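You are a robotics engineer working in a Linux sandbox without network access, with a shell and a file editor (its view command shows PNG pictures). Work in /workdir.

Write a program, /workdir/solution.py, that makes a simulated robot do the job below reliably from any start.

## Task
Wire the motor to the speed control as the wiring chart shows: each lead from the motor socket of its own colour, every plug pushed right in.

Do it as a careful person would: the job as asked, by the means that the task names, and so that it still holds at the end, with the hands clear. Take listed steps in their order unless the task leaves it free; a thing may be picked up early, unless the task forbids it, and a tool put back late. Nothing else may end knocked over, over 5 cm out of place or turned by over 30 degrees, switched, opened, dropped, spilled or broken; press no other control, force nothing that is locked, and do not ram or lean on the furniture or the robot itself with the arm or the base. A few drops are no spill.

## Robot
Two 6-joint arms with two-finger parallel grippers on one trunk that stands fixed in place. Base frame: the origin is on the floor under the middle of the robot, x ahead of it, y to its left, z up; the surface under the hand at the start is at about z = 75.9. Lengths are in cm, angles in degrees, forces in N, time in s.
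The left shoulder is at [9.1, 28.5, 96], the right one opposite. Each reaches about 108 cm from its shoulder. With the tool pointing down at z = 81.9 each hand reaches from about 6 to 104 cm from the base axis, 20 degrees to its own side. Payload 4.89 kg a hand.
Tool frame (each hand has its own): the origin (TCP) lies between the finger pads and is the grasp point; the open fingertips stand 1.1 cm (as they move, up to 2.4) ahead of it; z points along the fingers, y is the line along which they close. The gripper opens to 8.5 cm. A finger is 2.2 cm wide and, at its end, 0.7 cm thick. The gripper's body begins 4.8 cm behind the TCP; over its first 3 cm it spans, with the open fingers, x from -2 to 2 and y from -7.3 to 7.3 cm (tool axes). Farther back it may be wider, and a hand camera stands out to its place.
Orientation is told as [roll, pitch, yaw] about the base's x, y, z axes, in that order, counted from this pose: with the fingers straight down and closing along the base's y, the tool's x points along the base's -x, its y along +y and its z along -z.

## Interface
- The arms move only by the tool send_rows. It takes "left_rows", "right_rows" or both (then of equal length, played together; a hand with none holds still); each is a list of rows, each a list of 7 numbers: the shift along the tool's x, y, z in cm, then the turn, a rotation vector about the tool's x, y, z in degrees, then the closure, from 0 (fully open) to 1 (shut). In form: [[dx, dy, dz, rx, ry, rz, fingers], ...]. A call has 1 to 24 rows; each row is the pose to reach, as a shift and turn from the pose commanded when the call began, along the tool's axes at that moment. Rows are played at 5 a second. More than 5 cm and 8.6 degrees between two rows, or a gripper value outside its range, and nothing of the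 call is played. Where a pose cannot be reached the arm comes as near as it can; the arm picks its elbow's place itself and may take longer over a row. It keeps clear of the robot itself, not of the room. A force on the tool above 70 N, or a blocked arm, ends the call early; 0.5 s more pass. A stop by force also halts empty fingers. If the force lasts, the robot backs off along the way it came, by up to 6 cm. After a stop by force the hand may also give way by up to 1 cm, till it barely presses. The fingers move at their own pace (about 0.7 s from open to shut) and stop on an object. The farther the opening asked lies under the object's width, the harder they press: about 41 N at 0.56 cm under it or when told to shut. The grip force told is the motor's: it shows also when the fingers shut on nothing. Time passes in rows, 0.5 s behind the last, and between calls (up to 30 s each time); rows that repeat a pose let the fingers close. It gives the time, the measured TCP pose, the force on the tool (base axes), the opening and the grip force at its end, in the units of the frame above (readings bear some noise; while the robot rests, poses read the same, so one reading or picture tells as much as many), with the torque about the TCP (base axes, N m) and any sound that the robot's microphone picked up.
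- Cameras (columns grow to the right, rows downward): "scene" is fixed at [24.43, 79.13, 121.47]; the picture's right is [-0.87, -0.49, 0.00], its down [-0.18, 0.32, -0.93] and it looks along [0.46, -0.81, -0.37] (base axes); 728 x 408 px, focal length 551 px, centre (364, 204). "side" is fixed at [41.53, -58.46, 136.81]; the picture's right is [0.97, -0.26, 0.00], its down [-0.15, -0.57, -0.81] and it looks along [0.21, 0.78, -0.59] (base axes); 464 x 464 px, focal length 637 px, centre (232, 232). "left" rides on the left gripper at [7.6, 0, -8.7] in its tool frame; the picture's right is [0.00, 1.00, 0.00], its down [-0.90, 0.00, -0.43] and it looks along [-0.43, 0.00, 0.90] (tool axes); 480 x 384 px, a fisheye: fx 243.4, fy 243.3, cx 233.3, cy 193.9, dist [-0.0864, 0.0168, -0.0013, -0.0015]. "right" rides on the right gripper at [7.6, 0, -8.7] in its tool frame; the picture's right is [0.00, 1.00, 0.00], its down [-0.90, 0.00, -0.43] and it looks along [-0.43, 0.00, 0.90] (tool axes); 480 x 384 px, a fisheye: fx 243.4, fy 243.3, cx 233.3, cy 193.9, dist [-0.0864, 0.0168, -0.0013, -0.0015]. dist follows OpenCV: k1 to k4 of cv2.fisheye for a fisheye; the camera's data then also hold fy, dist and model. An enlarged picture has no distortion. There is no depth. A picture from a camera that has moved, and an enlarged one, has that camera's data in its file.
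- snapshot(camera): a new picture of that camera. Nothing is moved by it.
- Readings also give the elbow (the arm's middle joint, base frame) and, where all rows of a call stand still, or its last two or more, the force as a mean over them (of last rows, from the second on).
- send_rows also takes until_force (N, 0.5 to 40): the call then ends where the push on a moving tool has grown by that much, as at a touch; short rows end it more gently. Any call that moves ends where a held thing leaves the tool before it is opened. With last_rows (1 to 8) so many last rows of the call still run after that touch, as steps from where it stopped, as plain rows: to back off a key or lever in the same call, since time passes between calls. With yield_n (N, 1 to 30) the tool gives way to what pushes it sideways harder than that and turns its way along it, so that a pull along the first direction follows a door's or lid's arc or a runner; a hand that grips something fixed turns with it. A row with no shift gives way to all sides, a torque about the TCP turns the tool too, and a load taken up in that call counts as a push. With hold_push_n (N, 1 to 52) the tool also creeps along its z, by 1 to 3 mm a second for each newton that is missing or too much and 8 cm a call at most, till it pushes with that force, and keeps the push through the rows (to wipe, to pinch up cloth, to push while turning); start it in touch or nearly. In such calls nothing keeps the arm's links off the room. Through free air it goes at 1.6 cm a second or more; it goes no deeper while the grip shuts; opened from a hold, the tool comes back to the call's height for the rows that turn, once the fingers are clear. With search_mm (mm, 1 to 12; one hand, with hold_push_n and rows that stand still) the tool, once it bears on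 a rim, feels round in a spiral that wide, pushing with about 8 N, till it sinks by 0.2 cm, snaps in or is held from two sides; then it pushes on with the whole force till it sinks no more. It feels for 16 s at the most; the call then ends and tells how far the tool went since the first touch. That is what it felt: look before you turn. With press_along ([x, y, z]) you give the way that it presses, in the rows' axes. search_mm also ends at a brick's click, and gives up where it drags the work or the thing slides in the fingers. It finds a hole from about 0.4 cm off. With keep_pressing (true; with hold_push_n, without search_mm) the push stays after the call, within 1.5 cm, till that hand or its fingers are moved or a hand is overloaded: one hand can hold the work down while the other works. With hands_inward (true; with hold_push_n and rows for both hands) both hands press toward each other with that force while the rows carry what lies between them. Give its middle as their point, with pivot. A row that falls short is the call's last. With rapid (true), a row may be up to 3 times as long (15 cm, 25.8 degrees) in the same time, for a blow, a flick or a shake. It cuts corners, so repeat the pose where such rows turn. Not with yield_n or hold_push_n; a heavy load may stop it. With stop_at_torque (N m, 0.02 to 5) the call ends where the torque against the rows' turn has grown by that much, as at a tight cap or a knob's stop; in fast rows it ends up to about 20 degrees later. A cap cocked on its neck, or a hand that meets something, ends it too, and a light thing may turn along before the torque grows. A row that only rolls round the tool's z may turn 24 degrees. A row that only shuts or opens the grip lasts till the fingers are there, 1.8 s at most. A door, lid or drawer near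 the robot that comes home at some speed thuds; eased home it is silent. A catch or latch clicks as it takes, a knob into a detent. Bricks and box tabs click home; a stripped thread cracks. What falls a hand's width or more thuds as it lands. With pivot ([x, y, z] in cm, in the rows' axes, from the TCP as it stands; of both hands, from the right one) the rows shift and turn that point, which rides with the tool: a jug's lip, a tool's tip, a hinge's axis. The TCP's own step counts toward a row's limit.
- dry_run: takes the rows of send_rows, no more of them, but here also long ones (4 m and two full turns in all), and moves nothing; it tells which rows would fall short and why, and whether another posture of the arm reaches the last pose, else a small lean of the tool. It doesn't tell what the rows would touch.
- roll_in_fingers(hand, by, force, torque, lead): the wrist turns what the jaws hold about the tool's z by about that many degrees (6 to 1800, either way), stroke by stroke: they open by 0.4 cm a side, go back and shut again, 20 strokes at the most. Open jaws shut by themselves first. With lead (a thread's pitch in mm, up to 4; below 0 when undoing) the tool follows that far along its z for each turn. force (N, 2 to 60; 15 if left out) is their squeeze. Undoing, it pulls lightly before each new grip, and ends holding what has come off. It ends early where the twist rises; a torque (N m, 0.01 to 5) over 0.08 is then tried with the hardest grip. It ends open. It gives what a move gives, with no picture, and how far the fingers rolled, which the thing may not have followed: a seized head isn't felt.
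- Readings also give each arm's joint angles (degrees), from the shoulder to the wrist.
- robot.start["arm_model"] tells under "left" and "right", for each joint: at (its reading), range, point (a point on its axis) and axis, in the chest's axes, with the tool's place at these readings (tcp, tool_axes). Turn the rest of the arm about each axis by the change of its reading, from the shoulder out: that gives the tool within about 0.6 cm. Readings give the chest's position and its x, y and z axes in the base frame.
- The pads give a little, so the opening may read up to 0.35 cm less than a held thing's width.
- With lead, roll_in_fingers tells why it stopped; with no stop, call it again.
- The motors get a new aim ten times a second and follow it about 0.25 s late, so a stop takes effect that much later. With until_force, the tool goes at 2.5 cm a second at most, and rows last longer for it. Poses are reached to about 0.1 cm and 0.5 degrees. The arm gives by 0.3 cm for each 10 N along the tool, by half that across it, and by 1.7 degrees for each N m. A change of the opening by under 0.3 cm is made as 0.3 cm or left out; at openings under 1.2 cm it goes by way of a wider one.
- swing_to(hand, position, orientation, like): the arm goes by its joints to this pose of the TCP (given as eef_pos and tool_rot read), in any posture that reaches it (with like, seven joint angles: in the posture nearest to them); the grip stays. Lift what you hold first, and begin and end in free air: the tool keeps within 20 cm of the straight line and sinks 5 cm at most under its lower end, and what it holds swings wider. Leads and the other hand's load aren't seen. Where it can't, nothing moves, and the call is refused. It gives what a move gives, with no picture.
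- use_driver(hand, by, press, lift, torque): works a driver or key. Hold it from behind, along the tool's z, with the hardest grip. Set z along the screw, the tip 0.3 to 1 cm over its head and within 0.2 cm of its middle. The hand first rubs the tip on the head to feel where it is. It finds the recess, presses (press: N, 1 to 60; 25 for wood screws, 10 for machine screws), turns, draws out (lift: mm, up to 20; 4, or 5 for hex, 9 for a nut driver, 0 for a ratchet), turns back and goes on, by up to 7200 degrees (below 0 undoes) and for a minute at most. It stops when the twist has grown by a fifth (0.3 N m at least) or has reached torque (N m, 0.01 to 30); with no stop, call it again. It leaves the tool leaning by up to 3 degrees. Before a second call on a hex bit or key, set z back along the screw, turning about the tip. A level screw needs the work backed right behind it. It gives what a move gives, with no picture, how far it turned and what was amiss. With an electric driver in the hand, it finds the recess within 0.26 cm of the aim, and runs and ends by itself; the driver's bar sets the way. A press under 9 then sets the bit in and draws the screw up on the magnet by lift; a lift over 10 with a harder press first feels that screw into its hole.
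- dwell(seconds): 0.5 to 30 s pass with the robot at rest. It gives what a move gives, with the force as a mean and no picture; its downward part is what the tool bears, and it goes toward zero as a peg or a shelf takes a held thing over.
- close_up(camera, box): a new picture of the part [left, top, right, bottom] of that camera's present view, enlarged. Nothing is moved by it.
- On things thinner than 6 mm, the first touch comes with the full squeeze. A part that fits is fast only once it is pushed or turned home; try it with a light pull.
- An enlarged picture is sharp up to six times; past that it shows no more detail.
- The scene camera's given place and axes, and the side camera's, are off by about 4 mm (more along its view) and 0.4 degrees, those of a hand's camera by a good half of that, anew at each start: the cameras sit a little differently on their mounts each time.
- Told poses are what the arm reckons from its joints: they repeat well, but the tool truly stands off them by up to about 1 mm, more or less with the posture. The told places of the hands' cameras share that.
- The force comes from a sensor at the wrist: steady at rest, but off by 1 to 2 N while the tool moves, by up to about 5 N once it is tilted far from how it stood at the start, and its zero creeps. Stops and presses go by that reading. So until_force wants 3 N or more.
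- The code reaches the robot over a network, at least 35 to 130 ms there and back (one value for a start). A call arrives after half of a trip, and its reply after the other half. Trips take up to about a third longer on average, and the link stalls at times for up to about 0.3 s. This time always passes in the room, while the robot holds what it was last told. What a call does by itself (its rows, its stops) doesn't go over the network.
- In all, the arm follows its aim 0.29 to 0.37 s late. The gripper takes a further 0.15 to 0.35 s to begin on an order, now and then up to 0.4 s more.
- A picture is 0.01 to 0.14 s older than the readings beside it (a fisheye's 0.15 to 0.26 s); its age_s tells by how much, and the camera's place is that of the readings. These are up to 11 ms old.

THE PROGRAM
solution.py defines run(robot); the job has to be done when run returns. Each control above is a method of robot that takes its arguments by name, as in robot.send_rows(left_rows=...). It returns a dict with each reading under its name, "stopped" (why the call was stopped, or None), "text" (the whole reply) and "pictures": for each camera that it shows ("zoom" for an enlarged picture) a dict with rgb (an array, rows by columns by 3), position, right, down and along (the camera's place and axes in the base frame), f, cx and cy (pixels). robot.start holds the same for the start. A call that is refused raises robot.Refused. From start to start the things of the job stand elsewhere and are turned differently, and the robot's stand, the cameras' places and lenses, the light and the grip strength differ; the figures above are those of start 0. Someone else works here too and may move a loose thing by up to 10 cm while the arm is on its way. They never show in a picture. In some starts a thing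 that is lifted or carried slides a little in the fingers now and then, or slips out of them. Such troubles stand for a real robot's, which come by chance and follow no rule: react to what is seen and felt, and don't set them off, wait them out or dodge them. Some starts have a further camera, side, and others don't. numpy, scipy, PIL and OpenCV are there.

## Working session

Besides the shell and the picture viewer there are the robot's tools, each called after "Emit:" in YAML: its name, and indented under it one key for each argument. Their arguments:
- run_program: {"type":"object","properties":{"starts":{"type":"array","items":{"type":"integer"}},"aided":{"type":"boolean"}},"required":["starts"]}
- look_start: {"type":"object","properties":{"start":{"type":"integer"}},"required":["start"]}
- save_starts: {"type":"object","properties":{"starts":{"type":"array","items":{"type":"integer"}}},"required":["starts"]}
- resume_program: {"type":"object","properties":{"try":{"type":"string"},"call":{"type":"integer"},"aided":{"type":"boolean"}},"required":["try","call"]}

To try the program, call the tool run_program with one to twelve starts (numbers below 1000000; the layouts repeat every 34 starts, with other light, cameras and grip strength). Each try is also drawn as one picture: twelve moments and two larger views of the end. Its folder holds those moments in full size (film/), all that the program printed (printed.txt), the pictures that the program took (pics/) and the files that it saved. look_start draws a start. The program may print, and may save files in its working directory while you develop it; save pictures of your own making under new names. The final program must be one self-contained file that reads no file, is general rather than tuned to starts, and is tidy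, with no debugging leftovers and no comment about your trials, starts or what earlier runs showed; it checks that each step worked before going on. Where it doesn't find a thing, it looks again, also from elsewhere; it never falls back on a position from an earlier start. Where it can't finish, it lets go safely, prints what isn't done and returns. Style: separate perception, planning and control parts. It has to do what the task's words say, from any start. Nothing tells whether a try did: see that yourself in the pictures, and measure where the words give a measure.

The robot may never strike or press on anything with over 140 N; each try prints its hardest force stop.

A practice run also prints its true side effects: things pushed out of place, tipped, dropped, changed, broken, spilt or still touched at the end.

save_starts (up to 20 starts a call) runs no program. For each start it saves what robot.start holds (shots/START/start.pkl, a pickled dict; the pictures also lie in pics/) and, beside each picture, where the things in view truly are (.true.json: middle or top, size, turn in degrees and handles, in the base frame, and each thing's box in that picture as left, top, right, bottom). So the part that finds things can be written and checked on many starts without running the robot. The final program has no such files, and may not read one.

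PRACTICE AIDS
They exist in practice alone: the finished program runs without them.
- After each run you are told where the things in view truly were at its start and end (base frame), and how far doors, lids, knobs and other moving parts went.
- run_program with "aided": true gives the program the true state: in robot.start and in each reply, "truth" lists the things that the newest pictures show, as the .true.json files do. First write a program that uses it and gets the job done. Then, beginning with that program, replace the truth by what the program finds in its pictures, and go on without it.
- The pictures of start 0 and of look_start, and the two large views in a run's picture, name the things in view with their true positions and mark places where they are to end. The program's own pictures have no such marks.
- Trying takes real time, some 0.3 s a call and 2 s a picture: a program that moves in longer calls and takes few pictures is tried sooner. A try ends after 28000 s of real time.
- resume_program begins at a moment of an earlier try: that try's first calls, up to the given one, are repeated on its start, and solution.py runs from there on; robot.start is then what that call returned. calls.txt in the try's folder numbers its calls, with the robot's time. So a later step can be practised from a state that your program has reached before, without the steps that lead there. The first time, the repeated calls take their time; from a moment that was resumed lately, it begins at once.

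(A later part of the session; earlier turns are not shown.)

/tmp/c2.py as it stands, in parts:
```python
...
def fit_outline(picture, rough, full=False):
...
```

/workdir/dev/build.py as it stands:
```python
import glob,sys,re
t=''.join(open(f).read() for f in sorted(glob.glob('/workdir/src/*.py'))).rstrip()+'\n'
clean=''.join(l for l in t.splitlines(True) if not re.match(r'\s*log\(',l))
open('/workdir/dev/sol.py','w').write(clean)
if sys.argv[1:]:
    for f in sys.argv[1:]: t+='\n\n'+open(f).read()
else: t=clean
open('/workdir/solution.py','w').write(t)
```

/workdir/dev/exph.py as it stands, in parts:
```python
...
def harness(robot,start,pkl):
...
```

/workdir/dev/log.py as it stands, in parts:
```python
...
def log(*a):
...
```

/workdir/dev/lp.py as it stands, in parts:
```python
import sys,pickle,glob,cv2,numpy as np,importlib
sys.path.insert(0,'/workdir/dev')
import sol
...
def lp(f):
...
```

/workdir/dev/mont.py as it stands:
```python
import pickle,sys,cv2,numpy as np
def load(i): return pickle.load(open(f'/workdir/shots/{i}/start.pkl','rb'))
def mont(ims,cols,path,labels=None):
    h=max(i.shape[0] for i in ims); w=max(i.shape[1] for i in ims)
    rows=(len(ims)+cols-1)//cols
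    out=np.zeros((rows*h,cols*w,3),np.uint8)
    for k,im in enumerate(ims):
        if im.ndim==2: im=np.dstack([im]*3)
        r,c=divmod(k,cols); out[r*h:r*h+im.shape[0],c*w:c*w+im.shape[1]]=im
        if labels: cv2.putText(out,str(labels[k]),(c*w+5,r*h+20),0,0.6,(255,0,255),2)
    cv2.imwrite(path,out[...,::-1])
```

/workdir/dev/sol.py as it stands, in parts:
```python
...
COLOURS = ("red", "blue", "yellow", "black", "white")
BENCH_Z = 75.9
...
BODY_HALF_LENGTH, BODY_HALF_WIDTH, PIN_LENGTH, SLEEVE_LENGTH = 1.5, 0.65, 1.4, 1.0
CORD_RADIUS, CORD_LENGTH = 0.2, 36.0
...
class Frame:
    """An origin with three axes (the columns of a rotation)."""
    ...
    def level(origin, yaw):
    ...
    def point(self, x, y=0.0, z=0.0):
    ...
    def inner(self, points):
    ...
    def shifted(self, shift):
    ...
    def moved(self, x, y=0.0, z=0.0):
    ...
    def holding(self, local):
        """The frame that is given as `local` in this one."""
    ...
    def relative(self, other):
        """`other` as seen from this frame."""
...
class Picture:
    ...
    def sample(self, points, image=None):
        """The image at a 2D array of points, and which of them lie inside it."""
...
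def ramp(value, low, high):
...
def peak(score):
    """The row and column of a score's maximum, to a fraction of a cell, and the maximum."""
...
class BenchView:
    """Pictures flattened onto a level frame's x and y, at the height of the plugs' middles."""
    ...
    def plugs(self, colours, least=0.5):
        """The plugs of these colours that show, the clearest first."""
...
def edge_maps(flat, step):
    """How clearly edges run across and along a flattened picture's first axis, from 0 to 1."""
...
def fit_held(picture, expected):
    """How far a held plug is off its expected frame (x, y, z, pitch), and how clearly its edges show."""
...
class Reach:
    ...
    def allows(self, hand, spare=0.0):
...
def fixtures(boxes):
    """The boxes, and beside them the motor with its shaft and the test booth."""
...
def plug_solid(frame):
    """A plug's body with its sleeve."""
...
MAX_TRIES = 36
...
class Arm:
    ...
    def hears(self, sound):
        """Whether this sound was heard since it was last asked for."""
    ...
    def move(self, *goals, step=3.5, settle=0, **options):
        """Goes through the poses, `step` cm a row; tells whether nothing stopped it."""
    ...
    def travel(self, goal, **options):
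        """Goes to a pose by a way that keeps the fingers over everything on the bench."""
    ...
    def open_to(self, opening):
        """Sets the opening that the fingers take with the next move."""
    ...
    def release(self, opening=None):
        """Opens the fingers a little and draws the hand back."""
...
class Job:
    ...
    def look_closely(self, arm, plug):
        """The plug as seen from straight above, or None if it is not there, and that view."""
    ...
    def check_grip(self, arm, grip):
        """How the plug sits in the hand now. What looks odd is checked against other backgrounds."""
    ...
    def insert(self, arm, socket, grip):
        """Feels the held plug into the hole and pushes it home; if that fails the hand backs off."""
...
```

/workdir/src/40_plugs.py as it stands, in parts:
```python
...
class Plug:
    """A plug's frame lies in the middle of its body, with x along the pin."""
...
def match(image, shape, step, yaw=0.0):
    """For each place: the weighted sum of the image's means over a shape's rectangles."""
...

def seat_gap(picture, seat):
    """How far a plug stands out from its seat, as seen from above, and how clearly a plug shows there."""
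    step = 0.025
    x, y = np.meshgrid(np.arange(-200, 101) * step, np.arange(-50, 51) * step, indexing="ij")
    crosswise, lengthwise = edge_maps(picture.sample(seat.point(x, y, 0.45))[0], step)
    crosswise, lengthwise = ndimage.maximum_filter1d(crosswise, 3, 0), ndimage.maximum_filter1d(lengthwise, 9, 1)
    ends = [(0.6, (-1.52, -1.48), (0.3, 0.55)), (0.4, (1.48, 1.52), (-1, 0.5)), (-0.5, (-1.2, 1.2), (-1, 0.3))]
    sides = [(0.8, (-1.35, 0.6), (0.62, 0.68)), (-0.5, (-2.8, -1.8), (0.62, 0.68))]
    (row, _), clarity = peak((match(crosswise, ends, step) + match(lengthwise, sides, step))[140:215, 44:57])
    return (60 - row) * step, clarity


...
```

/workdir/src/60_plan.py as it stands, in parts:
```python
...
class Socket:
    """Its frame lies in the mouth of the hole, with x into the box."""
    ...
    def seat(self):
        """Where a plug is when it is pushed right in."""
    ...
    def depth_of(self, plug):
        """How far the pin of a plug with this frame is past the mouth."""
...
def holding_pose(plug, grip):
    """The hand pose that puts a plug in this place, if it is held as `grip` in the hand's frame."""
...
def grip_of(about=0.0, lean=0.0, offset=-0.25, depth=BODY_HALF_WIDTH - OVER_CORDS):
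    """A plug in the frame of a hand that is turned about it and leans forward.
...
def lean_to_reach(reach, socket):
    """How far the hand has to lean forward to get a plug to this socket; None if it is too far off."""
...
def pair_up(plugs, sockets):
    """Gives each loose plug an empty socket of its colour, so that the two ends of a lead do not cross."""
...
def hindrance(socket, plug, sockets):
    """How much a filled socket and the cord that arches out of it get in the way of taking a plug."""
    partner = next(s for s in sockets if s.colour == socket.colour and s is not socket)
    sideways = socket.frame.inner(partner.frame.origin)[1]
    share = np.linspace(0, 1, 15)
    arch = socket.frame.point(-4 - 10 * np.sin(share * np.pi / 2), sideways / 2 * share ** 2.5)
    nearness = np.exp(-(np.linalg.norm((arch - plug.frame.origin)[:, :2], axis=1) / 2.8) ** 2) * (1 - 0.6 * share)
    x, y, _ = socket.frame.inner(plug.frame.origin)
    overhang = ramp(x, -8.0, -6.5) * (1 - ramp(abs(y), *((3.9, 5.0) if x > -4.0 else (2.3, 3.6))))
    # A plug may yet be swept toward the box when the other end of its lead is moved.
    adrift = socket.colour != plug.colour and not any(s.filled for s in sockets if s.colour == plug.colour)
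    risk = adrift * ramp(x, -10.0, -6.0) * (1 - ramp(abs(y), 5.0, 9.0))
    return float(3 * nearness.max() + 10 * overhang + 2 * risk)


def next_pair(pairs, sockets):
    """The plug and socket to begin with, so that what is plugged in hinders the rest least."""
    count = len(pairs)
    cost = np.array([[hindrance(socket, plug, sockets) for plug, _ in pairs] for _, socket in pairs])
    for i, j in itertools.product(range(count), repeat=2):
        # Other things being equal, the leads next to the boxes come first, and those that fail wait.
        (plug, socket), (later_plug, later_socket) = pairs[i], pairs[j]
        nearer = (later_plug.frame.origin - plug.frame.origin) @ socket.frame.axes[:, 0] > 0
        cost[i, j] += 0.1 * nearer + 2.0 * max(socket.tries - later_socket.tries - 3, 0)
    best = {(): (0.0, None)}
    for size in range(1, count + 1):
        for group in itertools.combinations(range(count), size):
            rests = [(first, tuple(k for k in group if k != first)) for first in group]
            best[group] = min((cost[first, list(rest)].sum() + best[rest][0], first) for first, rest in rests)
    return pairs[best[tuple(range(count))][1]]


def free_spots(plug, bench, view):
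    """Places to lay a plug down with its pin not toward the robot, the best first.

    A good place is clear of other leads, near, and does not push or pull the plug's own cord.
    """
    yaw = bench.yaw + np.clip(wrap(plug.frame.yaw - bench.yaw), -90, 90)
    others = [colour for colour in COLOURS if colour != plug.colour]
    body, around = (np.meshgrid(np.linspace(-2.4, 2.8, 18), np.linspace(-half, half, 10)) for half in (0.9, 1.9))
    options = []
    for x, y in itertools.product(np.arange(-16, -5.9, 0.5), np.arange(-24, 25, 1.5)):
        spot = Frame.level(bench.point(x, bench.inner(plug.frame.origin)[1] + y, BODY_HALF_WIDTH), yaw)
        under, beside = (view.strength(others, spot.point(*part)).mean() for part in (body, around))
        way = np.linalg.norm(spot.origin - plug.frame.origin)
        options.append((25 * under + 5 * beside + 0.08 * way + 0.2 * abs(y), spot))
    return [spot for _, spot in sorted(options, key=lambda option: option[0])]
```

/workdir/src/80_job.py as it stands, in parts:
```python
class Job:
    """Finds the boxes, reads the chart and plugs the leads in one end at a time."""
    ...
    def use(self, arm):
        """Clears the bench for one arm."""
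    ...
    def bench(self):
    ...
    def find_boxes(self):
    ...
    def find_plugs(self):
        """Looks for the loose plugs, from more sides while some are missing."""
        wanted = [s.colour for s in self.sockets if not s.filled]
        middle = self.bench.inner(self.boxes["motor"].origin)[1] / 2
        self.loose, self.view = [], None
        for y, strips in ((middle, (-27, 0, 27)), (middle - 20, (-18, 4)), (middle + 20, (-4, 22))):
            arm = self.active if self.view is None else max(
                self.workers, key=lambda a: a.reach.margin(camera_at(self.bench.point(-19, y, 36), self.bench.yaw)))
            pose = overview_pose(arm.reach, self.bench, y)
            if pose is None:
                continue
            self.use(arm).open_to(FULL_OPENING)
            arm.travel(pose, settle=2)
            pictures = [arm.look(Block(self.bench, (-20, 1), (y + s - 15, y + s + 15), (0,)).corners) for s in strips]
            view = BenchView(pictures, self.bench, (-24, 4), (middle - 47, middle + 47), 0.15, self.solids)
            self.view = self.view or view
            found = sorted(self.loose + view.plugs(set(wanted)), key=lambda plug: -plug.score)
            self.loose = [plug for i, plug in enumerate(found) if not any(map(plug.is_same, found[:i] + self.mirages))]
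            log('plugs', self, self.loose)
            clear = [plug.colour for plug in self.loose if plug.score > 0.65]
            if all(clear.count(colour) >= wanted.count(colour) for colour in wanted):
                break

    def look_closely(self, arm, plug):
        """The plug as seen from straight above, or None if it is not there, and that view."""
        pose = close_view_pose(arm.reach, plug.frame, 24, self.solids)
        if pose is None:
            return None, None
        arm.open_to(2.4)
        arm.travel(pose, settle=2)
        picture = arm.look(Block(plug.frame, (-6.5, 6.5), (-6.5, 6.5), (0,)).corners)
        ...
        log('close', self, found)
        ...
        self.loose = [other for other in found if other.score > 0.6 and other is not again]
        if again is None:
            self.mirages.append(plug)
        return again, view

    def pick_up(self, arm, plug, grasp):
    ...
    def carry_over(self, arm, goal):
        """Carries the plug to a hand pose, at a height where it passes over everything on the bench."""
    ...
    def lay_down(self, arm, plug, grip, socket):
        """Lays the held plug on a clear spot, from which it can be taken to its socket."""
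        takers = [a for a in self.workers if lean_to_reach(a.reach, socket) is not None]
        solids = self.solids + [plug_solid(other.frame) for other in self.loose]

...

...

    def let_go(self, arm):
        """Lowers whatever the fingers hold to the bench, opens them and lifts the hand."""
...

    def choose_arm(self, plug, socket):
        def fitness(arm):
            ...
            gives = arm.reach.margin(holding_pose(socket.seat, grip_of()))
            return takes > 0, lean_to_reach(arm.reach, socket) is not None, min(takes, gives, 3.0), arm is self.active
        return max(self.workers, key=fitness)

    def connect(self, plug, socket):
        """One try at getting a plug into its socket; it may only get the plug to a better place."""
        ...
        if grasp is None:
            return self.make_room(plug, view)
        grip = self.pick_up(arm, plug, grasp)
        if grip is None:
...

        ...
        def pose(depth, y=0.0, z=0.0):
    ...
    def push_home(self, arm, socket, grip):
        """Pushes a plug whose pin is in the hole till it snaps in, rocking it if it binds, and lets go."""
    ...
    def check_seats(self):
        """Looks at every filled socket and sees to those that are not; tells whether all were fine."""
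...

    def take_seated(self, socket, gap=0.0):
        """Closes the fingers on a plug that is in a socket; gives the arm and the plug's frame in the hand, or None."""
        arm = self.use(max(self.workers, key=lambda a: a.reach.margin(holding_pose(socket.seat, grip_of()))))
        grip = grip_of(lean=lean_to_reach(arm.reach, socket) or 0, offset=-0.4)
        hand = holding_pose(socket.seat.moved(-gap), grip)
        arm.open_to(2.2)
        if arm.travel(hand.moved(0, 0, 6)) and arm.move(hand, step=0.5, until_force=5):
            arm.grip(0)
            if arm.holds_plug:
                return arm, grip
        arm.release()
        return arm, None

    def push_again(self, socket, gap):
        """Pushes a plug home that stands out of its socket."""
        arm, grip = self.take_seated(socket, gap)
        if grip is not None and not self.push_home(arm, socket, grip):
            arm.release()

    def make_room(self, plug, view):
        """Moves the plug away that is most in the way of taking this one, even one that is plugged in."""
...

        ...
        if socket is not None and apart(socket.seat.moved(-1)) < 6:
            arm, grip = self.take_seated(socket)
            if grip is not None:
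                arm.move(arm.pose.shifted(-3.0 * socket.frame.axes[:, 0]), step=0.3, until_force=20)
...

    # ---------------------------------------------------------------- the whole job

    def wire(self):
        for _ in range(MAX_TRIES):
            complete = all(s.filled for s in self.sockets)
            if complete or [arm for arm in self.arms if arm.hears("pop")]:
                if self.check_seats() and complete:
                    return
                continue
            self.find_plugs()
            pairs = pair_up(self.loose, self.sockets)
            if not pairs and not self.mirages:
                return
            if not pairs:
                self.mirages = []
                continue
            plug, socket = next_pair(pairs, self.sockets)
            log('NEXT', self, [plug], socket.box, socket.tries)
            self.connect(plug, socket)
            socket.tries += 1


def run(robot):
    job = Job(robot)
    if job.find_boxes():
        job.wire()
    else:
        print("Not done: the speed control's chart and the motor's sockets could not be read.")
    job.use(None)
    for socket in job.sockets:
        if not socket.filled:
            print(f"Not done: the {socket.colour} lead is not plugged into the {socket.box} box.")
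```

View /workdir/v/a.png

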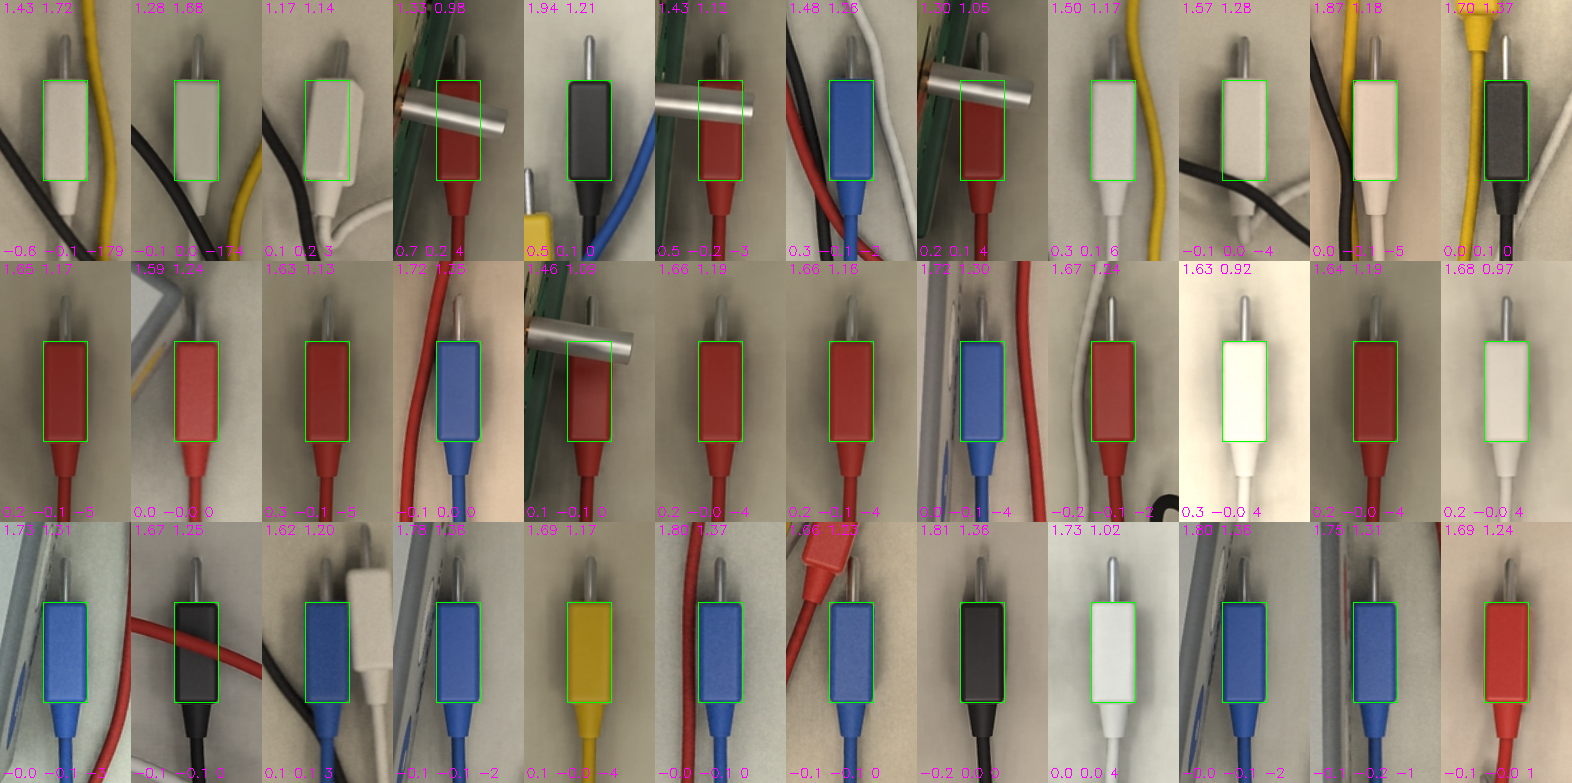

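```bash
cd /workdir; cat > /tmp/c3.py <<'E'
import sys,time; sys.path.insert(0,'/workdir/dev')
from lp import *
R=[]
for f in sorted(glob.glob('/workdir/runs/01[245]*/*check_grip.pkl')):
    p=lp(f); ex=p.hand.holding(Frame(*p.d['note']['grip']))
    step=0.02
    x,y=np.meshgrid(np.arange(-2.7,-1.9,step),np.arange(-40,41)*step,indexing='ij')
    _,lw=edge_maps(p.sample(ex.point(x,y))[0],step)
    prof=lw.mean(0)
    ch,cl=fit_held(p,ex)
    R.append((prof[34:47].mean(),f[14:],p.d['note']['plug'][0],ch.round(2),round(cl,2)))
R.sort(key=lambda r:-r[0])
for r in R[:24]: print('%.2f'%r[0],*r[1:])
print(len(R),np.median([r[0] for r in R]))
E
time python3 /tmp/c3.py
```

```text
0.76 015_start19/066_check_grip.pkl white [-0.07  0.12 -0.01 -5.51] 0.6
0.75 015_start23/062_check_grip.pkl white [-0.03 -0.08  0.05  0.39] 0.75
0.75 015_start19/065_check_grip.pkl white [ 0.09  0.03  0.06 -8.87] 0.46
0.74 015_start23/061_check_grip.pkl white [-0.06  0.04 -0.04 -3.17] 0.75
0.73 015_start23/063_check_grip.pkl white [-0.08 -0.07  0.04  0.15] 0.79
0.63 015_start23/057_check_grip.pkl white [-0.58 -0.04 -0.1  -2.87] 0.75
0.62 015_start19/063_check_grip.pkl white [ 0.07  0.02 -0.02  5.54] 0.77
0.61 015_start19/062_check_grip.pkl white [-0.1  -0.11  0.04  7.18] 0.78
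0.60 015_start23/059_check_grip.pkl white [-0.63 -0.07  0.06  4.83] 0.68
0.60 015_start19/061_check_grip.pkl white [-0.19 -0.12  0.02  6.59] 0.8
0.58 015_start23/058_check_grip.pkl white [-0.63  0.    0.06  4.92] 0.78
0.57 014_start16/059_check_grip.pkl black [ 0.01 -0.03 -0.01  0.13] 1.14
0.57 015_start17/057_check_grip.pkl yellow [-0.03  0.01 -0.02 -0.47] 1.13
0.57 012_start22/062_check_grip.pkl black [-0.07  0.03 -0.02 -4.85] 1.18
0.56 014_start16/079_check_grip.pkl yellow [ 0.13 -0.08 -0.01 -0.55] 1.06
0.56 014_start11/066_check_grip.pkl black [ 0.01  0.01 -0.    0.51] 1.04
0.55 015_start10/060_check_grip.pkl black [-0.28 -0.01 -0.06 -2.93] 1.17
0.55 015_start21/046_check_grip.pkl black [ 0.44 -0.04  0.06 -1.75] 1.14
0.55 015_start21/047_check_grip.pkl black [ 0.43 -0.01  0.04 -1.71] 1.15
0.55 014_start11/044_check_grip.pkl black [-0.    0.02 -0.03 -0.21] 1.18
0.55 014_start11/037_check_grip.pkl blue [ 0.39 -0.02  0.04  3.4 ] 1.17
0.54 014_start2/098_check_grip.pkl yellow [ 0.1  -0.02  0.02 -0.04] 1.09
0.54 014_start16/073_check_grip.pkl yellow [ 0.02 -0.03  0.    0.19] 1.07
0.54 015_start10/020_check_grip.pkl black [ 0.04 -0.02 -0.03 -0.18] 1.18
348 0.45096847
real	0m16.248s
user	0m14.381s
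sys	0m1.577s
```

```bash
cd /workdir; cat > /tmp/c3.py <<'E'
import sys,time; sys.path.insert(0,'/workdir/dev')
from lp import *
R=[]
for f in sorted(glob.glob('/workdir/runs/01[245]*/*check_grip.pkl')):
    p=lp(f); ex=p.hand.holding(Frame(*p.d['note']['grip']))
    step=0.02
    x,y=np.meshgrid(np.arange(-2.8,-0.8,step),np.arange(-30,31)*step,indexing='ij')
    _,lw=edge_maps(p.sample(ex.point(x,y))[0],step)
    # sliding 0.6 long window: pin band minus surroundings
    prof=ndimage.uniform_filter1d(lw,30,axis=0)[15:-15]
    s=(prof[:,23:38].mean(1)-0.5*(prof[:,6:18].mean(1)+prof[:,43:55].mean(1)))
    R.append((s[:25].max(),f[14:],p.d['note']['plug'][0]))
R.sort(key=lambda r:-r[0])
for r in R[:18]: print('%.2f'%r[0],*r[1:])
print(len(R),np.median([r[0] for r in R]))
E
time python3 /tmp/c3.py
```

```text
0.66 015_start23/061_check_grip.pkl white
0.57 015_start23/062_check_grip.pkl white
0.54 015_start23/059_check_grip.pkl white
0.53 015_start23/058_check_grip.pkl white
0.48 015_start19/063_check_grip.pkl white
0.48 015_start23/057_check_grip.pkl white
0.44 015_start19/065_check_grip.pkl white
0.43 015_start19/066_check_grip.pkl white
0.39 015_start19/061_check_grip.pkl white
0.38 015_start21/046_check_grip.pkl black
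0.37 015_start19/062_check_grip.pkl white
0.35 015_start23/063_check_grip.pkl white
0.31 014_start11/037_check_grip.pkl blue
0.29 014_start16/059_check_grip.pkl black
0.29 014_start16/073_check_grip.pkl yellow
0.28 015_start21/047_check_grip.pkl black
0.28 015_start18/041_check_grip.pkl red
0.27 015_start12/041_check_grip.pkl black
348 0.13142474
real	0m0.870s
user	0m0.963s
sys	0m0.108s
```

```bash
cd /workdir; cat > /tmp/c4.py <<'E'
import sys,time; sys.path.insert(0,'/workdir/dev'); sys.path.insert(0,'/tmp')
from lp import *
from c2 import fit_outline
R=[]
for f in sorted(glob.glob('/workdir/runs/01[25]*/*look_closely.pkl')):
    p=lp(f); c,o,a=p.d['note']['plug']; fr=Frame(o,a)
    if not p.d['truth']: continue
    solids=fixtures(p.boxes)+[plug_solid(Frame(s[2],s[3]).moved(-1.5)) for s in p.d['sockets'] if s[4]]
    v=BenchView([p],fr,(-7,7),(-7,7),0.08,solids)
    for q in v.plugs(COLOURS,least=0.35):
        T=[np.linalg.norm(np.array(t['centre'])-q.frame.origin) for t in p.d['truth'] if t['name']==q.colour+' plug']
        if min(T+[9])>1.5 and np.abs(fr.inner(q.frame.origin)).max()<5.5:
            sc=fit_outline(p,q.frame); R.append((max(s[0] for s in sc),q.score,q.colour,f[14:],min(T+[9])))
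R.sort(reverse=True)
for r in R[:15]: print('%.2f %.2f %s %s %.1f'%r)
print(len(R))
E
time python3 /tmp/c4.py
```

```text
1.11 0.41 black 015_start19/060_look_closely.pkl 9.0
1.08 0.40 black 015_start18/034_look_closely.pkl 3.4
1.07 0.40 white 015_start19/060_look_closely.pkl 2.6
1.02 0.51 blue 015_start20/010_look_closely.pkl 2.2
0.98 0.38 blue 012_start1/030_look_closely.pkl 2.1
0.98 0.36 black 015_start15/010_look_closely.pkl 4.9
0.97 0.43 black 012_start22/043_look_closely.pkl 9.0
0.95 0.37 black 015_start10/019_look_closely.pkl 2.0
0.94 0.36 yellow 015_start12/040_look_closely.pkl 1.8
0.93 0.36 red 012_start5/044_look_closely.pkl 4.4
0.93 0.41 red 015_start12/010_look_closely.pkl 2.0
0.92 0.58 black 012_start1/014_look_closely.pkl 9.0
0.90 0.41 yellow 015_start18/052_look_closely.pkl 4.4
0.89 0.45 red 015_start23/028_look_closely.pkl 1.8
0.88 0.40 white 015_start23/034_look_closely.pkl 2.5
30
real	1m52.311s
user	1m49.707s
sys	0m1.394s
```

```bash
cd /workdir; cp -r src /tmp/src_v2; cat > /tmp/ed.py <<'E'
def sub(f,a,b):
    s=open(f).read(); assert s.count(a)==1,(f,a,s.count(a)); open(f,'w').write(s.replace(a,b))
E
cat > /tmp/p1.py <<'E'
import sys; sys.path.insert(0,'/tmp')
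from ed import sub
P='/workdir/src/'
sub(P+'40_plugs.py','''def seat_gap(picture, seat):''','''# A lying plug's outline from above, as shapes for crosswise and for lengthwise edges.
OUTLINE_ENDS = ((0.4, (1.47, 1.53), (0.15, 0.55)), (0.3, (-1.53, -1.47), (-1, 0.55)), (0.2, (2.8, 2.9), (-1, 0.1)),
                (0.15, (-2.53, -2.47), (-1, 0.28)), (-0.5, (-1.2, 1.2), (-1, 0.45)))
OUTLINE_SIDES = ((1.0, (-1.4, 1.4), (0.61, 0.68)), (-0.4, (-1.2, 1.2), (-1, 0.35)), (0.6, (1.65, 2.75), (-1, 0.16)),
                 (-0.4, (1.7, 2.5), (0.32, 0.6)), (-0.3, (3.1, 3.9), (-1, 0.25)), (0.25, (-2.0, -1.6), (0.36, 0.44)),
                 (0.2, (-2.45, -2.0), (0.29, 0.37)), (-0.4, (-2.3, -1.65), (-1, 0.14)),
                 (0.15, (-3.6, -2.6), (0.16, 0.24)))


def fit_outline(picture, rough):
    """A lying plug's exact frame, whichever way round its rough one is, and how clearly its outline shows."""
    step, fits = 0.04, []
    x, y = np.meshgrid(np.arange(-130, 131) * step, np.arange(-35, 36) * step, indexing="ij")
    for first in (rough.yaw - 12, rough.yaw + 168):
        scores = []
        for yaw in first + 3 * np.arange(9):
            crosswise, lengthwise = edge_maps(picture.sample(Frame.level(rough.origin, yaw).point(x, y))[0], step)
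            scores.append(match(crosswise, OUTLINE_ENDS, step) + match(lengthwise, OUTLINE_SIDES, step))
        (k, i, j), clarity = peak(np.array(scores)[:, 100:161, 23:48])
        fits.append((Frame.level(rough.origin, first + 3 * k).moved((i - 30) * step, (j - 12) * step), clarity))
    return max(fits, key=lambda fit: fit[1])


def seat_gap(picture, seat):''')
sub(P+'80_job.py','''        if again is None:
            self.mirages.append(plug)
        return again, view
''','''        if again is not None:
            again.frame, clarity = fit_outline(picture, again.frame)
            log('outline', [again], clarity)
            if again.score + clarity > 1.65:
                return again, view
        self.mirages.append(plug)
        return None, view
''')
sub(P+'60_plan.py','''    risk = adrift * ramp(x, -10.0, -6.0) * (1 - ramp(abs(y), 5.0, 9.0))
    return float(3 * nearness.max() + 10 * overhang + 2 * risk)
''','''    swept = adrift * ramp(x, -10.0, -6.0) * (1 - ramp(abs(y), 5.0, 9.0))
    # The other end of the socket's own lead is dragged along and swings out toward the bench's edge.
    drag = max(np.hypot(x, y) - CORD_LENGTH + 1, 0)
    brink = (socket.colour == plug.colour) * ramp(0.25 * drag - x, 13.0, 19.0)
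    return float(3 * nearness.max() + 10 * overhang + 2 * swept + 4 * brink)
''')
sub(P+'60_plan.py','''            rests = [(first, tuple(k for k in group if k != first)) for first in group]
            best[group] = min((cost[first, list(rest)].sum() + best[rest][0], first) for first, rest in rests)
''','''            # A lead that is begun lies on top of the others, which would throw its loose end about.
            left = [colours[k] for k in group]
            begun = {colours[k] for k in group if left.count(colours[k]) == 1 or pairs[k][1].tries}
            rests = [(first, tuple(k for k in group if k != first)) for first in group]
            best[group] = min((cost[first, list(rest)].sum() + 1.5 * len(begun - {colours[first]}) + best[rest][0], first)
                              for first, rest in rests)
''')
sub(P+'60_plan.py','''    count = len(pairs)
''','''    count, colours = len(pairs), [plug.colour for plug, _ in pairs]
''')
sub(P+'60_plan.py','''    A good place is clear of other leads, near, and does not push or pull the plug's own cord.
''','''    A good place is clear of other leads, near, far from the bench's edge and does not push or pull the plug's cord.
''')
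sub(P+'60_plan.py','''0.08 * way + 0.2 * abs(y), spot))''','''0.08 * way + 0.2 * abs(y) + 0.4 * max(-x - 11, 0), spot))''')
E
python3 /tmp/p1.py; python3 dev/build.py dev/log.py; cat > /tmp/ord.py <<'E'
import sys,re; sys.path.insert(0,'/workdir/dev')
from lp import *
N={c[:3]:c for c in COLOURS}
for f in sorted(glob.glob('/workdir/runs/01[245]_*/log.txt')):
    L=open(f).read().splitlines(); cur=None
    for l in L:
        if ' plugs ' in l: cur=l
        if ' NEXT ' in l: break
    P=[Plug(N[m[0]],Frame.level([float(m[1]),float(m[2]),BENCH_Z+.65],int(m[3])),float(m[4])) for m in re.findall(r'(\w{3}) (-?[\d.]+) (-?[\d.]+) (-?\d+) ([\d.]+)',cur.split('plugs')[1])]
    S=[Socket('control',c,Frame.level([0,3.6*(k-2),BENCH_Z+4],0)) for k,c in enumerate(['black','yellow','red','blue','white'])]+[Socket('motor',c,Frame.level([0,-23+3.6*(k-2),BENCH_Z+4],0)) for k,c in enumerate(['yellow','black','red','white','blue'])]
    out=[]
    pairs=pair_up(P,S)
    while pairs:
        p,s=next_pair(pairs,S); s.filled=True; pairs=[q for q in pairs if q[1] is not s]; out.append('%s%s%.0f'%(s.colour[:3],s.box[0].upper(),-p.frame.origin[0]))
    print(f.split('/')[3][9:],' '.join(out))
E
python3 /tmp/ord.py
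```

```text
1 redM1 redC4 blaM9 blaC9 bluM1 bluC9 whiM11 whiC12 yelC15 yelM15
13 blaM8 blaC9 redC1 bluC4 bluM6 redM5 whiM11 whiC11 yelC15 yelM14
22 bluM6 bluC8 redC1 redM1 whiC11 whiM12 blaC9 blaM11 yelM17 yelC16
5 bluM1 bluC1 redC2 redM2 blaM9 blaC9 whiC16 whiM12 yelC17 yelM12
11 blaC9 blaM10 bluM1 redM2 redC3 bluC9 yelC16 yelM14 whiM13 whiC12
16 blaC9 blaM10 redC4 bluC1 bluM6 redM4 whiM12 whiC12 yelC16 yelM15
19 redC1 redM2 bluC6 bluM6 blaC9 blaM9 whiM12 whiC12 yelC17 yelM15
2 bluM1 bluC3 redM2 redC4 whiC10 whiM12 blaC12 blaM10 yelC16 yelM15
3 redM4 redC4 bluC6 bluM8 whiC2 whiM11 blaC10 blaM10 yelC16 yelM16
6 bluM1 redC4 bluC4 redM5 blaM9 blaC10 whiM13 whiC13 yelC17 yelM17
7 bluM6 bluC11 redC1 redM2 blaC8 blaM10 whiC3 whiM12 yelC16 yelM17
9 redC4 bluC1 bluM6 redM4 blaM8 blaC9 whiC16 whiM17 yelC15 yelM16
10 bluM6 bluC6 redC2 redM6 blaC9 blaM11 whiM11 whiC12 yelM16 yelC14
12 redC2 redM5 bluC6 bluM7 whiM13 whiC1 blaM10 blaC10 yelM14 yelC14
14 bluC6 bluM8 redC2 redM2 whiC10 whiM11 blaM9 blaC9 yelC15 yelM16
15 redM2 redC3 bluM6 bluC8 blaC8 blaM11 whiC12 whiM12 yelC17 yelM15
17 bluC2 bluM5 redM4 redC5 blaM8 blaC9 yelC16 yelM3 whiM15 whiC9
18 bluM3 redC4 bluC-2 redM8 whiC10 whiM11 yelM14 yelC14 blaC16 blaM16
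19 redC1 redM2 bluM6 bluC6 blaC9 blaM9 whiM12 whiC12 yelC17 yelM16
20 redM1 redC2 bluM6 bluC8 blaC4 blaM9 whiC9 whiM12 yelC15 yelM16
21 redC5 bluC0 bluM6 redM2 blaM8 blaC9 yelM16 yelC13 whiM17 whiC15
23 bluM1 bluC5 blaM6 blaC8 redC2 redM5 whiC10 whiM12 yelM16 yelC15
```

```bash
cd /workdir; cat > /tmp/p2.py <<'E'
import sys,re; sys.path.insert(0,'/tmp')
from ed import sub
P='/workdir/src/'
s=open(P+'80_job.py').read()
i=s.index('    def take_seated('); j=s.index('    # ---------------------------------------------------------------- the whole job')
s=s[:i]+'''    def take_seated(self, arm, socket, gap=0.0):
        """Closes the fingers on a plug that is in a socket; gives its frame in the hand, or None."""
        grip = grip_of(lean=lean_to_reach(arm.reach, socket) or 0, offset=-0.4)
        hand = holding_pose(socket.seat.moved(-gap), grip)
        self.use(arm).open_to(2.2)
        if arm.travel(hand.moved(0, 0, 6)) and arm.move(hand, step=0.5, until_force=5):
            arm.grip(0)
            if arm.holds_plug:
                return grip
        arm.release()
        return None

    def push_again(self, socket, gap):
        """Pushes a plug home that stands out of its socket."""
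        arm = self.takers(socket)[0]
        grip = self.take_seated(arm, socket, gap)
        if grip is not None and not self.push_home(arm, socket, grip):
            arm.release()

    def tow(self, colour):
        """Unplugs a lead and draws it along the clear part of the bench, if one of its ends is plugged in.

        That brings the other end out from wherever it could not be seen or taken.
        """
        socket = next((s for s in self.sockets if s.colour == colour and s.filled), None)
        if socket is None:
            return False
        arm = self.takers(socket)[0]
        grip = self.take_seated(arm, socket)
        log('tow', arm.side, socket.box, colour, grip)
        if grip is not None:
            arm.move(arm.pose.shifted(-3.0 * socket.frame.axes[:, 0]), step=0.3, until_force=20)
            if socket.depth_of(arm.pose.holding(grip)) < -0.5:
                socket.filled = False
                self.carry_over(arm, tow_pose(arm.reach, self.bench, grip) or arm.pose.moved(-4))
                self.let_go(arm)
            else:
                arm.release()
        return True

'''+s[j:]
i=s.index('    def wire(self):')
s=s[:i]+'''    def wire(self):
        for _ in range(MAX_TRIES):
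            empty = [socket for socket in self.sockets if not socket.filled]
            if not empty or [arm for arm in self.arms if arm.hears("pop")]:
                if self.check_seats() and not empty:
                    return
                continue
            self.find_plugs()
            pairs = pair_up(self.loose, self.sockets)
            if pairs:
                plug, socket = next_pair(pairs, self.sockets)
                log('NEXT', self, [plug], socket.box, socket.tries)
                self.connect(plug, socket)
                socket.tries += 1
            elif not any(self.tow(socket.colour) for socket in empty):
                if not self.mirages:
                    return
                self.mirages = []

    def finish(self):
        """Lets go of whatever is still held, takes the hands away and tells what is not done."""
        for arm in self.arms:
            if arm.closure == 1:
                self.let_go(arm)
        self.use(None)
        if len(self.sockets) < 2 * len(COLOURS):
            print("Not done: the wiring chart and the motor's sockets could not be read.")
        for socket in self.sockets:
            if not socket.filled:
                print(f"Not done: the {socket.colour} lead is not plugged into the {socket.box} box.")


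def run(robot):
    job = Job(robot)
    try:
        if job.find_boxes():
            job.wire()
    except robot.Refused as refusal:
        print("The robot refused a call:", refusal)
    job.finish()
'''
open(P+'80_job.py','w').write(s)
sub(P+'80_job.py','''            return self.make_room(plug, view)
''','''            self.tow(plug.colour)
            return
''')
sub(P+'80_job.py','''    def choose_arm(self, plug, socket):''','''    def takers(self, socket):
        """The arms that can put a plug into a socket; first the left one, which has the clear part of the bench."""
        return [arm for arm in self.arms if arm in self.workers and lean_to_reach(arm.reach, socket) is not None]

    def choose_arm(self, plug, socket):''')
sub(P+'80_job.py','''        takers = [a for a in self.workers if lean_to_reach(a.reach, socket) is not None]
''','''        takers = self.takers(socket)
''')
sub(P+'80_job.py','''return takes > 0, lean_to_reach(arm.reach, socket) is not None, min(''','''return takes > 0, arm in self.takers(socket), min(''')
sub(P+'80_job.py','''(middle + 20, (-4, 22))):''','''(middle + 26, (-8, 20))):''')
sub(P+'80_job.py','''(middle - 47, middle + 47), 0.15''','''(y + strips[0] - 20, y + strips[-1] + 20), 0.15''')
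s=open(P+'60_plan.py').read().rstrip('\n')
s+='''


def tow_pose(reach, bench, grip):
    """A pose that holds a plug just over the bench as far left of the boxes as makes room for a lead, or None."""
    spots = (Frame.level(bench.point(-8, y, BODY_HALF_WIDTH + 1.7), bench.yaw + 90) for y in range(44, 0, -2))
    poses = (holding_pose(spot, grip) for spot in spots)
    return next((pose for pose in poses if reach.allows(pose, 1.0) and reach.allows(pose.moved(0, 0, 7), 1.0)), None)


'''
open(P+'60_plan.py','w').write(s)
E
python3 /tmp/p2.py; cat dev/exph.py; tail -12 runs/015_start12/calls.txt | cut -c1-200
```

```text
import pickle
def harness(robot,start,pkl):
    s=pickle.load(open(f'/workdir/shots/{start}/start.pkl','rb'))
    class R:
        Refused=robot.Refused
        def __getattr__(_,n): return getattr(robot,n)
    r=R(); r.start=s
    J=Job(r); d=pickle.load(open(pkl,'rb'))
    now=robot.dwell(seconds=0.5)
    for a in J.arms: a.reading=now; a.closure=1-min(a.opening/FULL_OPENING,1)
    J.boxes={k:Frame(*v) for k,v in d['boxes'].items()}
    J.sockets=[Socket(b,c,Frame(o,a),f) for b,c,o,a,f in d['sockets']]
    arm=[a for a in J.arms if a.side==d['side']][0]
    rel=Frame(*d['told']).relative(Frame(d['origin'],d['axes']))
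    arm.mount_error=np.concatenate([rel.origin,Rotation.from_matrix(rel.axes).as_rotvec(degrees=True)])
    J.workers=[arm]; J.active=arm
    return J,arm
def st(J,arm,tag):
    p=J.bench.relative(arm.pose)
    print(tag,_fmt(p),'F',arm.force,'w',arm.opening,arm.reading[arm.side+'_grasp_force'],(arm.reading['stopped'] or '')[:60])
261 522.6 s send_rows
262 522.6 s close_up
263 522.6 s close_up
264 522.7 s close_up
265 525.5 s send_rows
266 525.5 s close_up
267 525.6 s close_up
268 529.0 s send_rows
269 532.0 s send_rows
270 532.1 s close_up
271 532.1 s close_up
272 535.3 s send_rows
```

```bash
cd /workdir; cat > /tmp/p3.py <<'E'
import sys,re; sys.path.insert(0,'/tmp')
from ed import sub
P='/workdir/src/'
sub(P+'80_job.py','''    def take_seated(self, arm, socket, gap=0.0):
        """Closes the fingers on a plug that is in a socket; gives its frame in the hand, or None."""
''','''    def take_seated(self, socket, gap=0.0):
        """Closes the fingers on a plug that is in a socket; gives the arm, and the plug's frame in the hand or None."""
        arm = self.use((self.takers(socket) or self.workers)[0])
''')
sub(P+'80_job.py','''        self.use(arm).open_to(2.2)
''','''        arm.open_to(2.2)
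''')
sub(P+'80_job.py','''                return grip
        arm.release()
        return None
''','''                return arm, grip
        arm.release()
        return arm, None
''')
sub(P+'80_job.py','''        arm = self.takers(socket)[0]
        grip = self.take_seated(arm, socket, gap)
''','''        arm, grip = self.take_seated(socket, gap)
''')
sub(P+'80_job.py','''        arm = self.takers(socket)[0]
        grip = self.take_seated(arm, socket)
''','''        arm, grip = self.take_seated(socket)
''')
sub('/workdir/dev/exph.py','''    J.workers=[arm]; J.active=arm
''','''    J.workers=[arm]; J.active=arm
    import glob,os
    for f in sorted(glob.glob(os.path.dirname(pkl)+'/*.pkl'))[::-1]:
        e=pickle.load(open(f,'rb'))
        if e['side']!=arm.side:
            o=[a for a in J.arms if a.side==e['side']][0]; rel=Frame(*e['told']).relative(Frame(e['origin'],e['axes']))
            o.mount_error=np.concatenate([rel.origin,Rotation.from_matrix(rel.axes).as_rotvec(degrees=True)]); J.workers.append(o); break
''')
E
python3 /tmp/p3.py; cat > /tmp/e1.py <<'E'
def run(robot):
    J,arm=harness(robot,12,'/workdir/runs/015_start12/096_find_plugs.pkl')
    J.wire(); J.finish()
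E
python3 dev/build.py dev/log.py dev/exph.py /tmp/e1.py
```

```text
(no output)
```

Emit:
resume_program:
  try: "015_start12"
  call: 271
  aided: true

```text
start 12: the program ran to its end; ended at 1327 s after 509 calls; force stops 0; side effects: none; picture: runs/016_start12/film.png
truly, at the start (base frame, cm): yellow patch lead middle [63.1, -3.3, 76.2]; yellow plug middle [63.3, 17.2, 76.5], turned 57.0 degrees; yellow plug middle [63.4, -23.8, 76.5], turned -83.0 degrees; white patch lead middle [70.1, 12.8, 76.3]; white plug middle [75.7, 32.1, 76.5], turned 47.0 degrees; white plug middle [64.1, -6.3, 76.5], turned -99.0 degrees; black patch lead middle [66.5, 3.2, 76.2]; black plug middle [67.0, 23.7, 76.5], turned 78.0 degrees; black plug middle [67.5, -17.2, 76.5], turned -87.0 degrees; blue patch lead middle [70.8, 8.5, 76.3]; blue plug middle [70.9, 29.0, 76.5], turned 99.0 degrees; blue plug middle [70.5, -12.0, 76.5], turned -123.0 degrees; red patch lead middle [74.0, 0.1, 76.2]; red plug middle [75.7, 20.5, 76.5], turned 90.0 degrees; red plug middle [72.4, -20.4, 76.5], turned -101.0 degrees
truly, at the end (base frame, cm): yellow patch lead middle [68.9, -0.6, 78.9]; yellow plug middle [76.2, 10.9, 79.9], turned -126.0 degrees; yellow plug middle [76.2, -15.7, 79.9], turned -104.0 degrees; white patch lead middle [70.6, 9.1, 79.8]; white plug middle [76.2, 21.6, 79.9], turned -94.0 degrees; white plug middle [76.1, -4.9, 79.9], turned -97.0 degrees; black patch lead middle [68.2, 0.6, 78.2]; black plug middle [76.2, 7.3, 79.9], turned -87.0 degrees; black plug middle [76.2, -12.1, 79.9], turned -111.0 degrees; blue patch lead middle [70.2, 9.7, 79.7]; blue plug middle [76.2, 18.1, 79.9], turned 88.0 degrees; blue plug middle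 [76.2, -1.3, 79.9], turned -92.0 degrees; red patch lead middle [72.2, 13.9, 79.4]; red plug middle [67.6, 15.5, 77.5], turned -52.0 degrees; red plug middle [73.5, 18.1, 77.1], turned 100.0 degrees
truly, parts that move: meter switch turns from 0 (shut) to 90 (open) degrees: 0 at the start, 0 to 0 on the way, 0 at the end; red mains switch turns from 0 (shut) to 90 (open) degrees: 0 at the start, 0 to 0 on the way, 0 at the end
Not done: the red lead is not plugged into the control box.
Not done: the red lead is not plugged into the motor box.
```

```bash
cd /workdir; cut -c1-170 runs/016_start12/log.txt | grep -v "carry True" | head -90
```

```text
535 #2 plugs  []
542 #4 plugs  []
549 #6 plugs  []
557 #6 tow left motor red <[0.40 0.00 -2.22]|[0.00 0.00 0.00]>
557 #6   ! heard: pop
592 #6 carry False 1.32 stopped in row 6 (left hand): the force on the tool changed by as much as was asked; the commanded pose now li
605 #7 seats control [[0.00 1.12] [-0.04 1.09] [0.01 1.06] [-0.05 0.92]]
608 #8 seats motor [[0.03 0.95] [-0.08 1.22] [0.12 1.11] [0.10 1.08]]
611 #11 plugs  [red -12.6 25.1 99 1.09]
618 #13 plugs  [red -12.6 25.1 99 1.09]
624 #15 plugs  [red -12.6 25.1 99 1.09]
624 #15 NEXT  [red -12.6 25.1 99 1.09] control 0
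629 #16 close  [red -12.4 24.9 100 1.05]
629 #16 outline [red -12.4 24.8 101 1.05] 1.81
629 #16 grasp left [2.40 0.00 0 <[0.25 0.00 -2.22]|[0.00 0.00 0.00]>]
635 #16 down [-0.06 -0.01 0.06] False
636 #16 grip 1.27 35.10
651 #17 held [-0.01 0.00 -0.02 0.42] 1.02
658 #18 hole 0.01 1.13
662 #18 probe 0 0.04 [0.65 0.04 0.03] False
662 #18   ! heard: snap
664 #18 push 1.34 True
669 #21 plugs  [red -10.5 0.5 151 0.72]
669 #21 NEXT  [red -10.5 0.5 151 0.72] motor 0
676 #22 close  [red -10.8 0.2 131 0.83]
676 #22 outline [red -10.8 0.3 129 0.83] 1.31
676 #22 grasp left [2.40 0.05 0 <[0.25 -0.00 -2.22]|[0.00 0.00 0.00]>]
682 #22 down [0.03 0.07 -0.08] False
684 #22 grip 1.27 34.60
689 #22 carry False 1.27 stopped in row 22 (left hand): the force on the tool changed by as much as was asked; the commanded pose now l
689 #22 spot <[-10.00 1.85 0.65]|[0.00 0.00 90.00]>
704 #25 plugs  [red -9.6 1.7 79 0.59]
711 #27 plugs  [red -9.6 1.7 79 0.59]
717 #29 plugs  [red -9.5 0.6 80 0.98]
717 #29 NEXT  [red -9.5 0.6 80 0.98] motor 1
721 #30 close  [red -9.9 1.0 66 0.68]
721 #30 outline [red -10.1 1.2 71 0.68] 0.94
725 #33 plugs  []
733 #35 plugs  []
739 #37 plugs  []
748 #37 tow left control red None
750 #40 plugs  []
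757 #42 plugs  []
763 #44 plugs  []
772 #44 tow left control red <[0.40 0.00 -2.22]|[0.00 0.00 0.00]>
772 #44   ! stopped in row 5 (left hand): the held thing left the tool; the commanded pose is now the measured one
773 #44   ! heard: pop
778 #45 seats control [[-0.02 1.08] [-0.04 1.01] [1.30 0.54] [-0.19 0.95] [-0.03 1.06]]
779 #46 seats control [[-0.23 0.60]]
781 #47 seats control [[1.30 0.48]]
786 #49 seats motor [[-0.01 0.95] [-0.06 1.23] [0.12 1.15] [0.10 1.10]]
788 #52 plugs  [red -4.1 3.8 21 0.65]
796 #54 plugs  [red -4.1 3.8 21 0.65]
802 #56 plugs  [red -3.9 3.5 18 0.68]
802 #56 NEXT  [red -3.9 3.5 18 0.68] control 1
805 #57 close  [red -10.0 0.8 58 0.56; whi -5.2 -1.3 -162 0.44]
808 #60 plugs  []
815 #62 plugs  []
821 #64 plugs  []
824 #67 plugs  [red -3.9 3.8 20 0.65; red -9.8 1.4 80 0.55]
832 #69 plugs  [red -3.9 3.8 20 0.65; red -9.8 1.4 80 0.55]
838 #71 plugs  [red -9.6 0.5 80 0.86; red -3.9 3.5 17 0.72]
838 #71 NEXT  [red -9.6 0.5 80 0.86] motor 2
842 #72 close  [red -10.0 0.9 66 0.67]
842 #72 outline [red -10.1 1.1 72 0.67] 0.96
846 #75 plugs  [red -3.9 3.8 20 0.65]
853 #77 plugs  [red -3.9 3.8 20 0.65]
859 #79 plugs  [red -3.9 3.5 16 0.66]
859 #79 NEXT  [red -3.9 3.5 16 0.66] control 2
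862 #80 close  [red -10.1 1.0 5 0.53; whi -4.6 -1.2 -155 0.42]
865 #83 plugs  []
872 #85 plugs  []
879 #87 plugs  []
882 #90 plugs  [red -3.9 3.8 20 0.64; red -9.8 1.4 80 0.54]
889 #92 plugs  [red -3.9 3.8 20 0.64; red -9.8 1.4 80 0.54]
895 #94 plugs  [red -9.6 0.6 80 0.87; red -3.9 3.5 17 0.69]
895 #94 NEXT  [red -9.6 0.6 80 0.87] motor 3
899 #95 close  [red -9.9 0.9 66 0.68; red -8.3 2.5 49 0.40]
899 #95 outline [red -10.1 1.1 72 0.68] 0.94
903 #98 plugs  [red -4.1 3.8 21 0.65]
911 #100 plugs  [red -4.1 3.8 21 0.65]
917 #102 plugs  [red -4.1 3.8 21 0.65]
917 #102 NEXT  [red -4.1 3.8 21 0.65] control 3
920 #103 close  [red -10.0 0.7 61 0.52; whi -3.4 -0.9 10 0.44]
923 #106 plugs  []
930 #108 plugs  []
937 #110 plugs  []
940 #113 plugs  [red -3.9 3.8 21 0.65; red -9.8 1.4 80 0.54]
947 #115 plugs  [red -3.9 3.8 21 0.65; red -9.8 1.4 80 0.54]
954 #117 plugs  [red -9.6 0.5 80 0.85; red -3.9 3.5 17 0.69]
```

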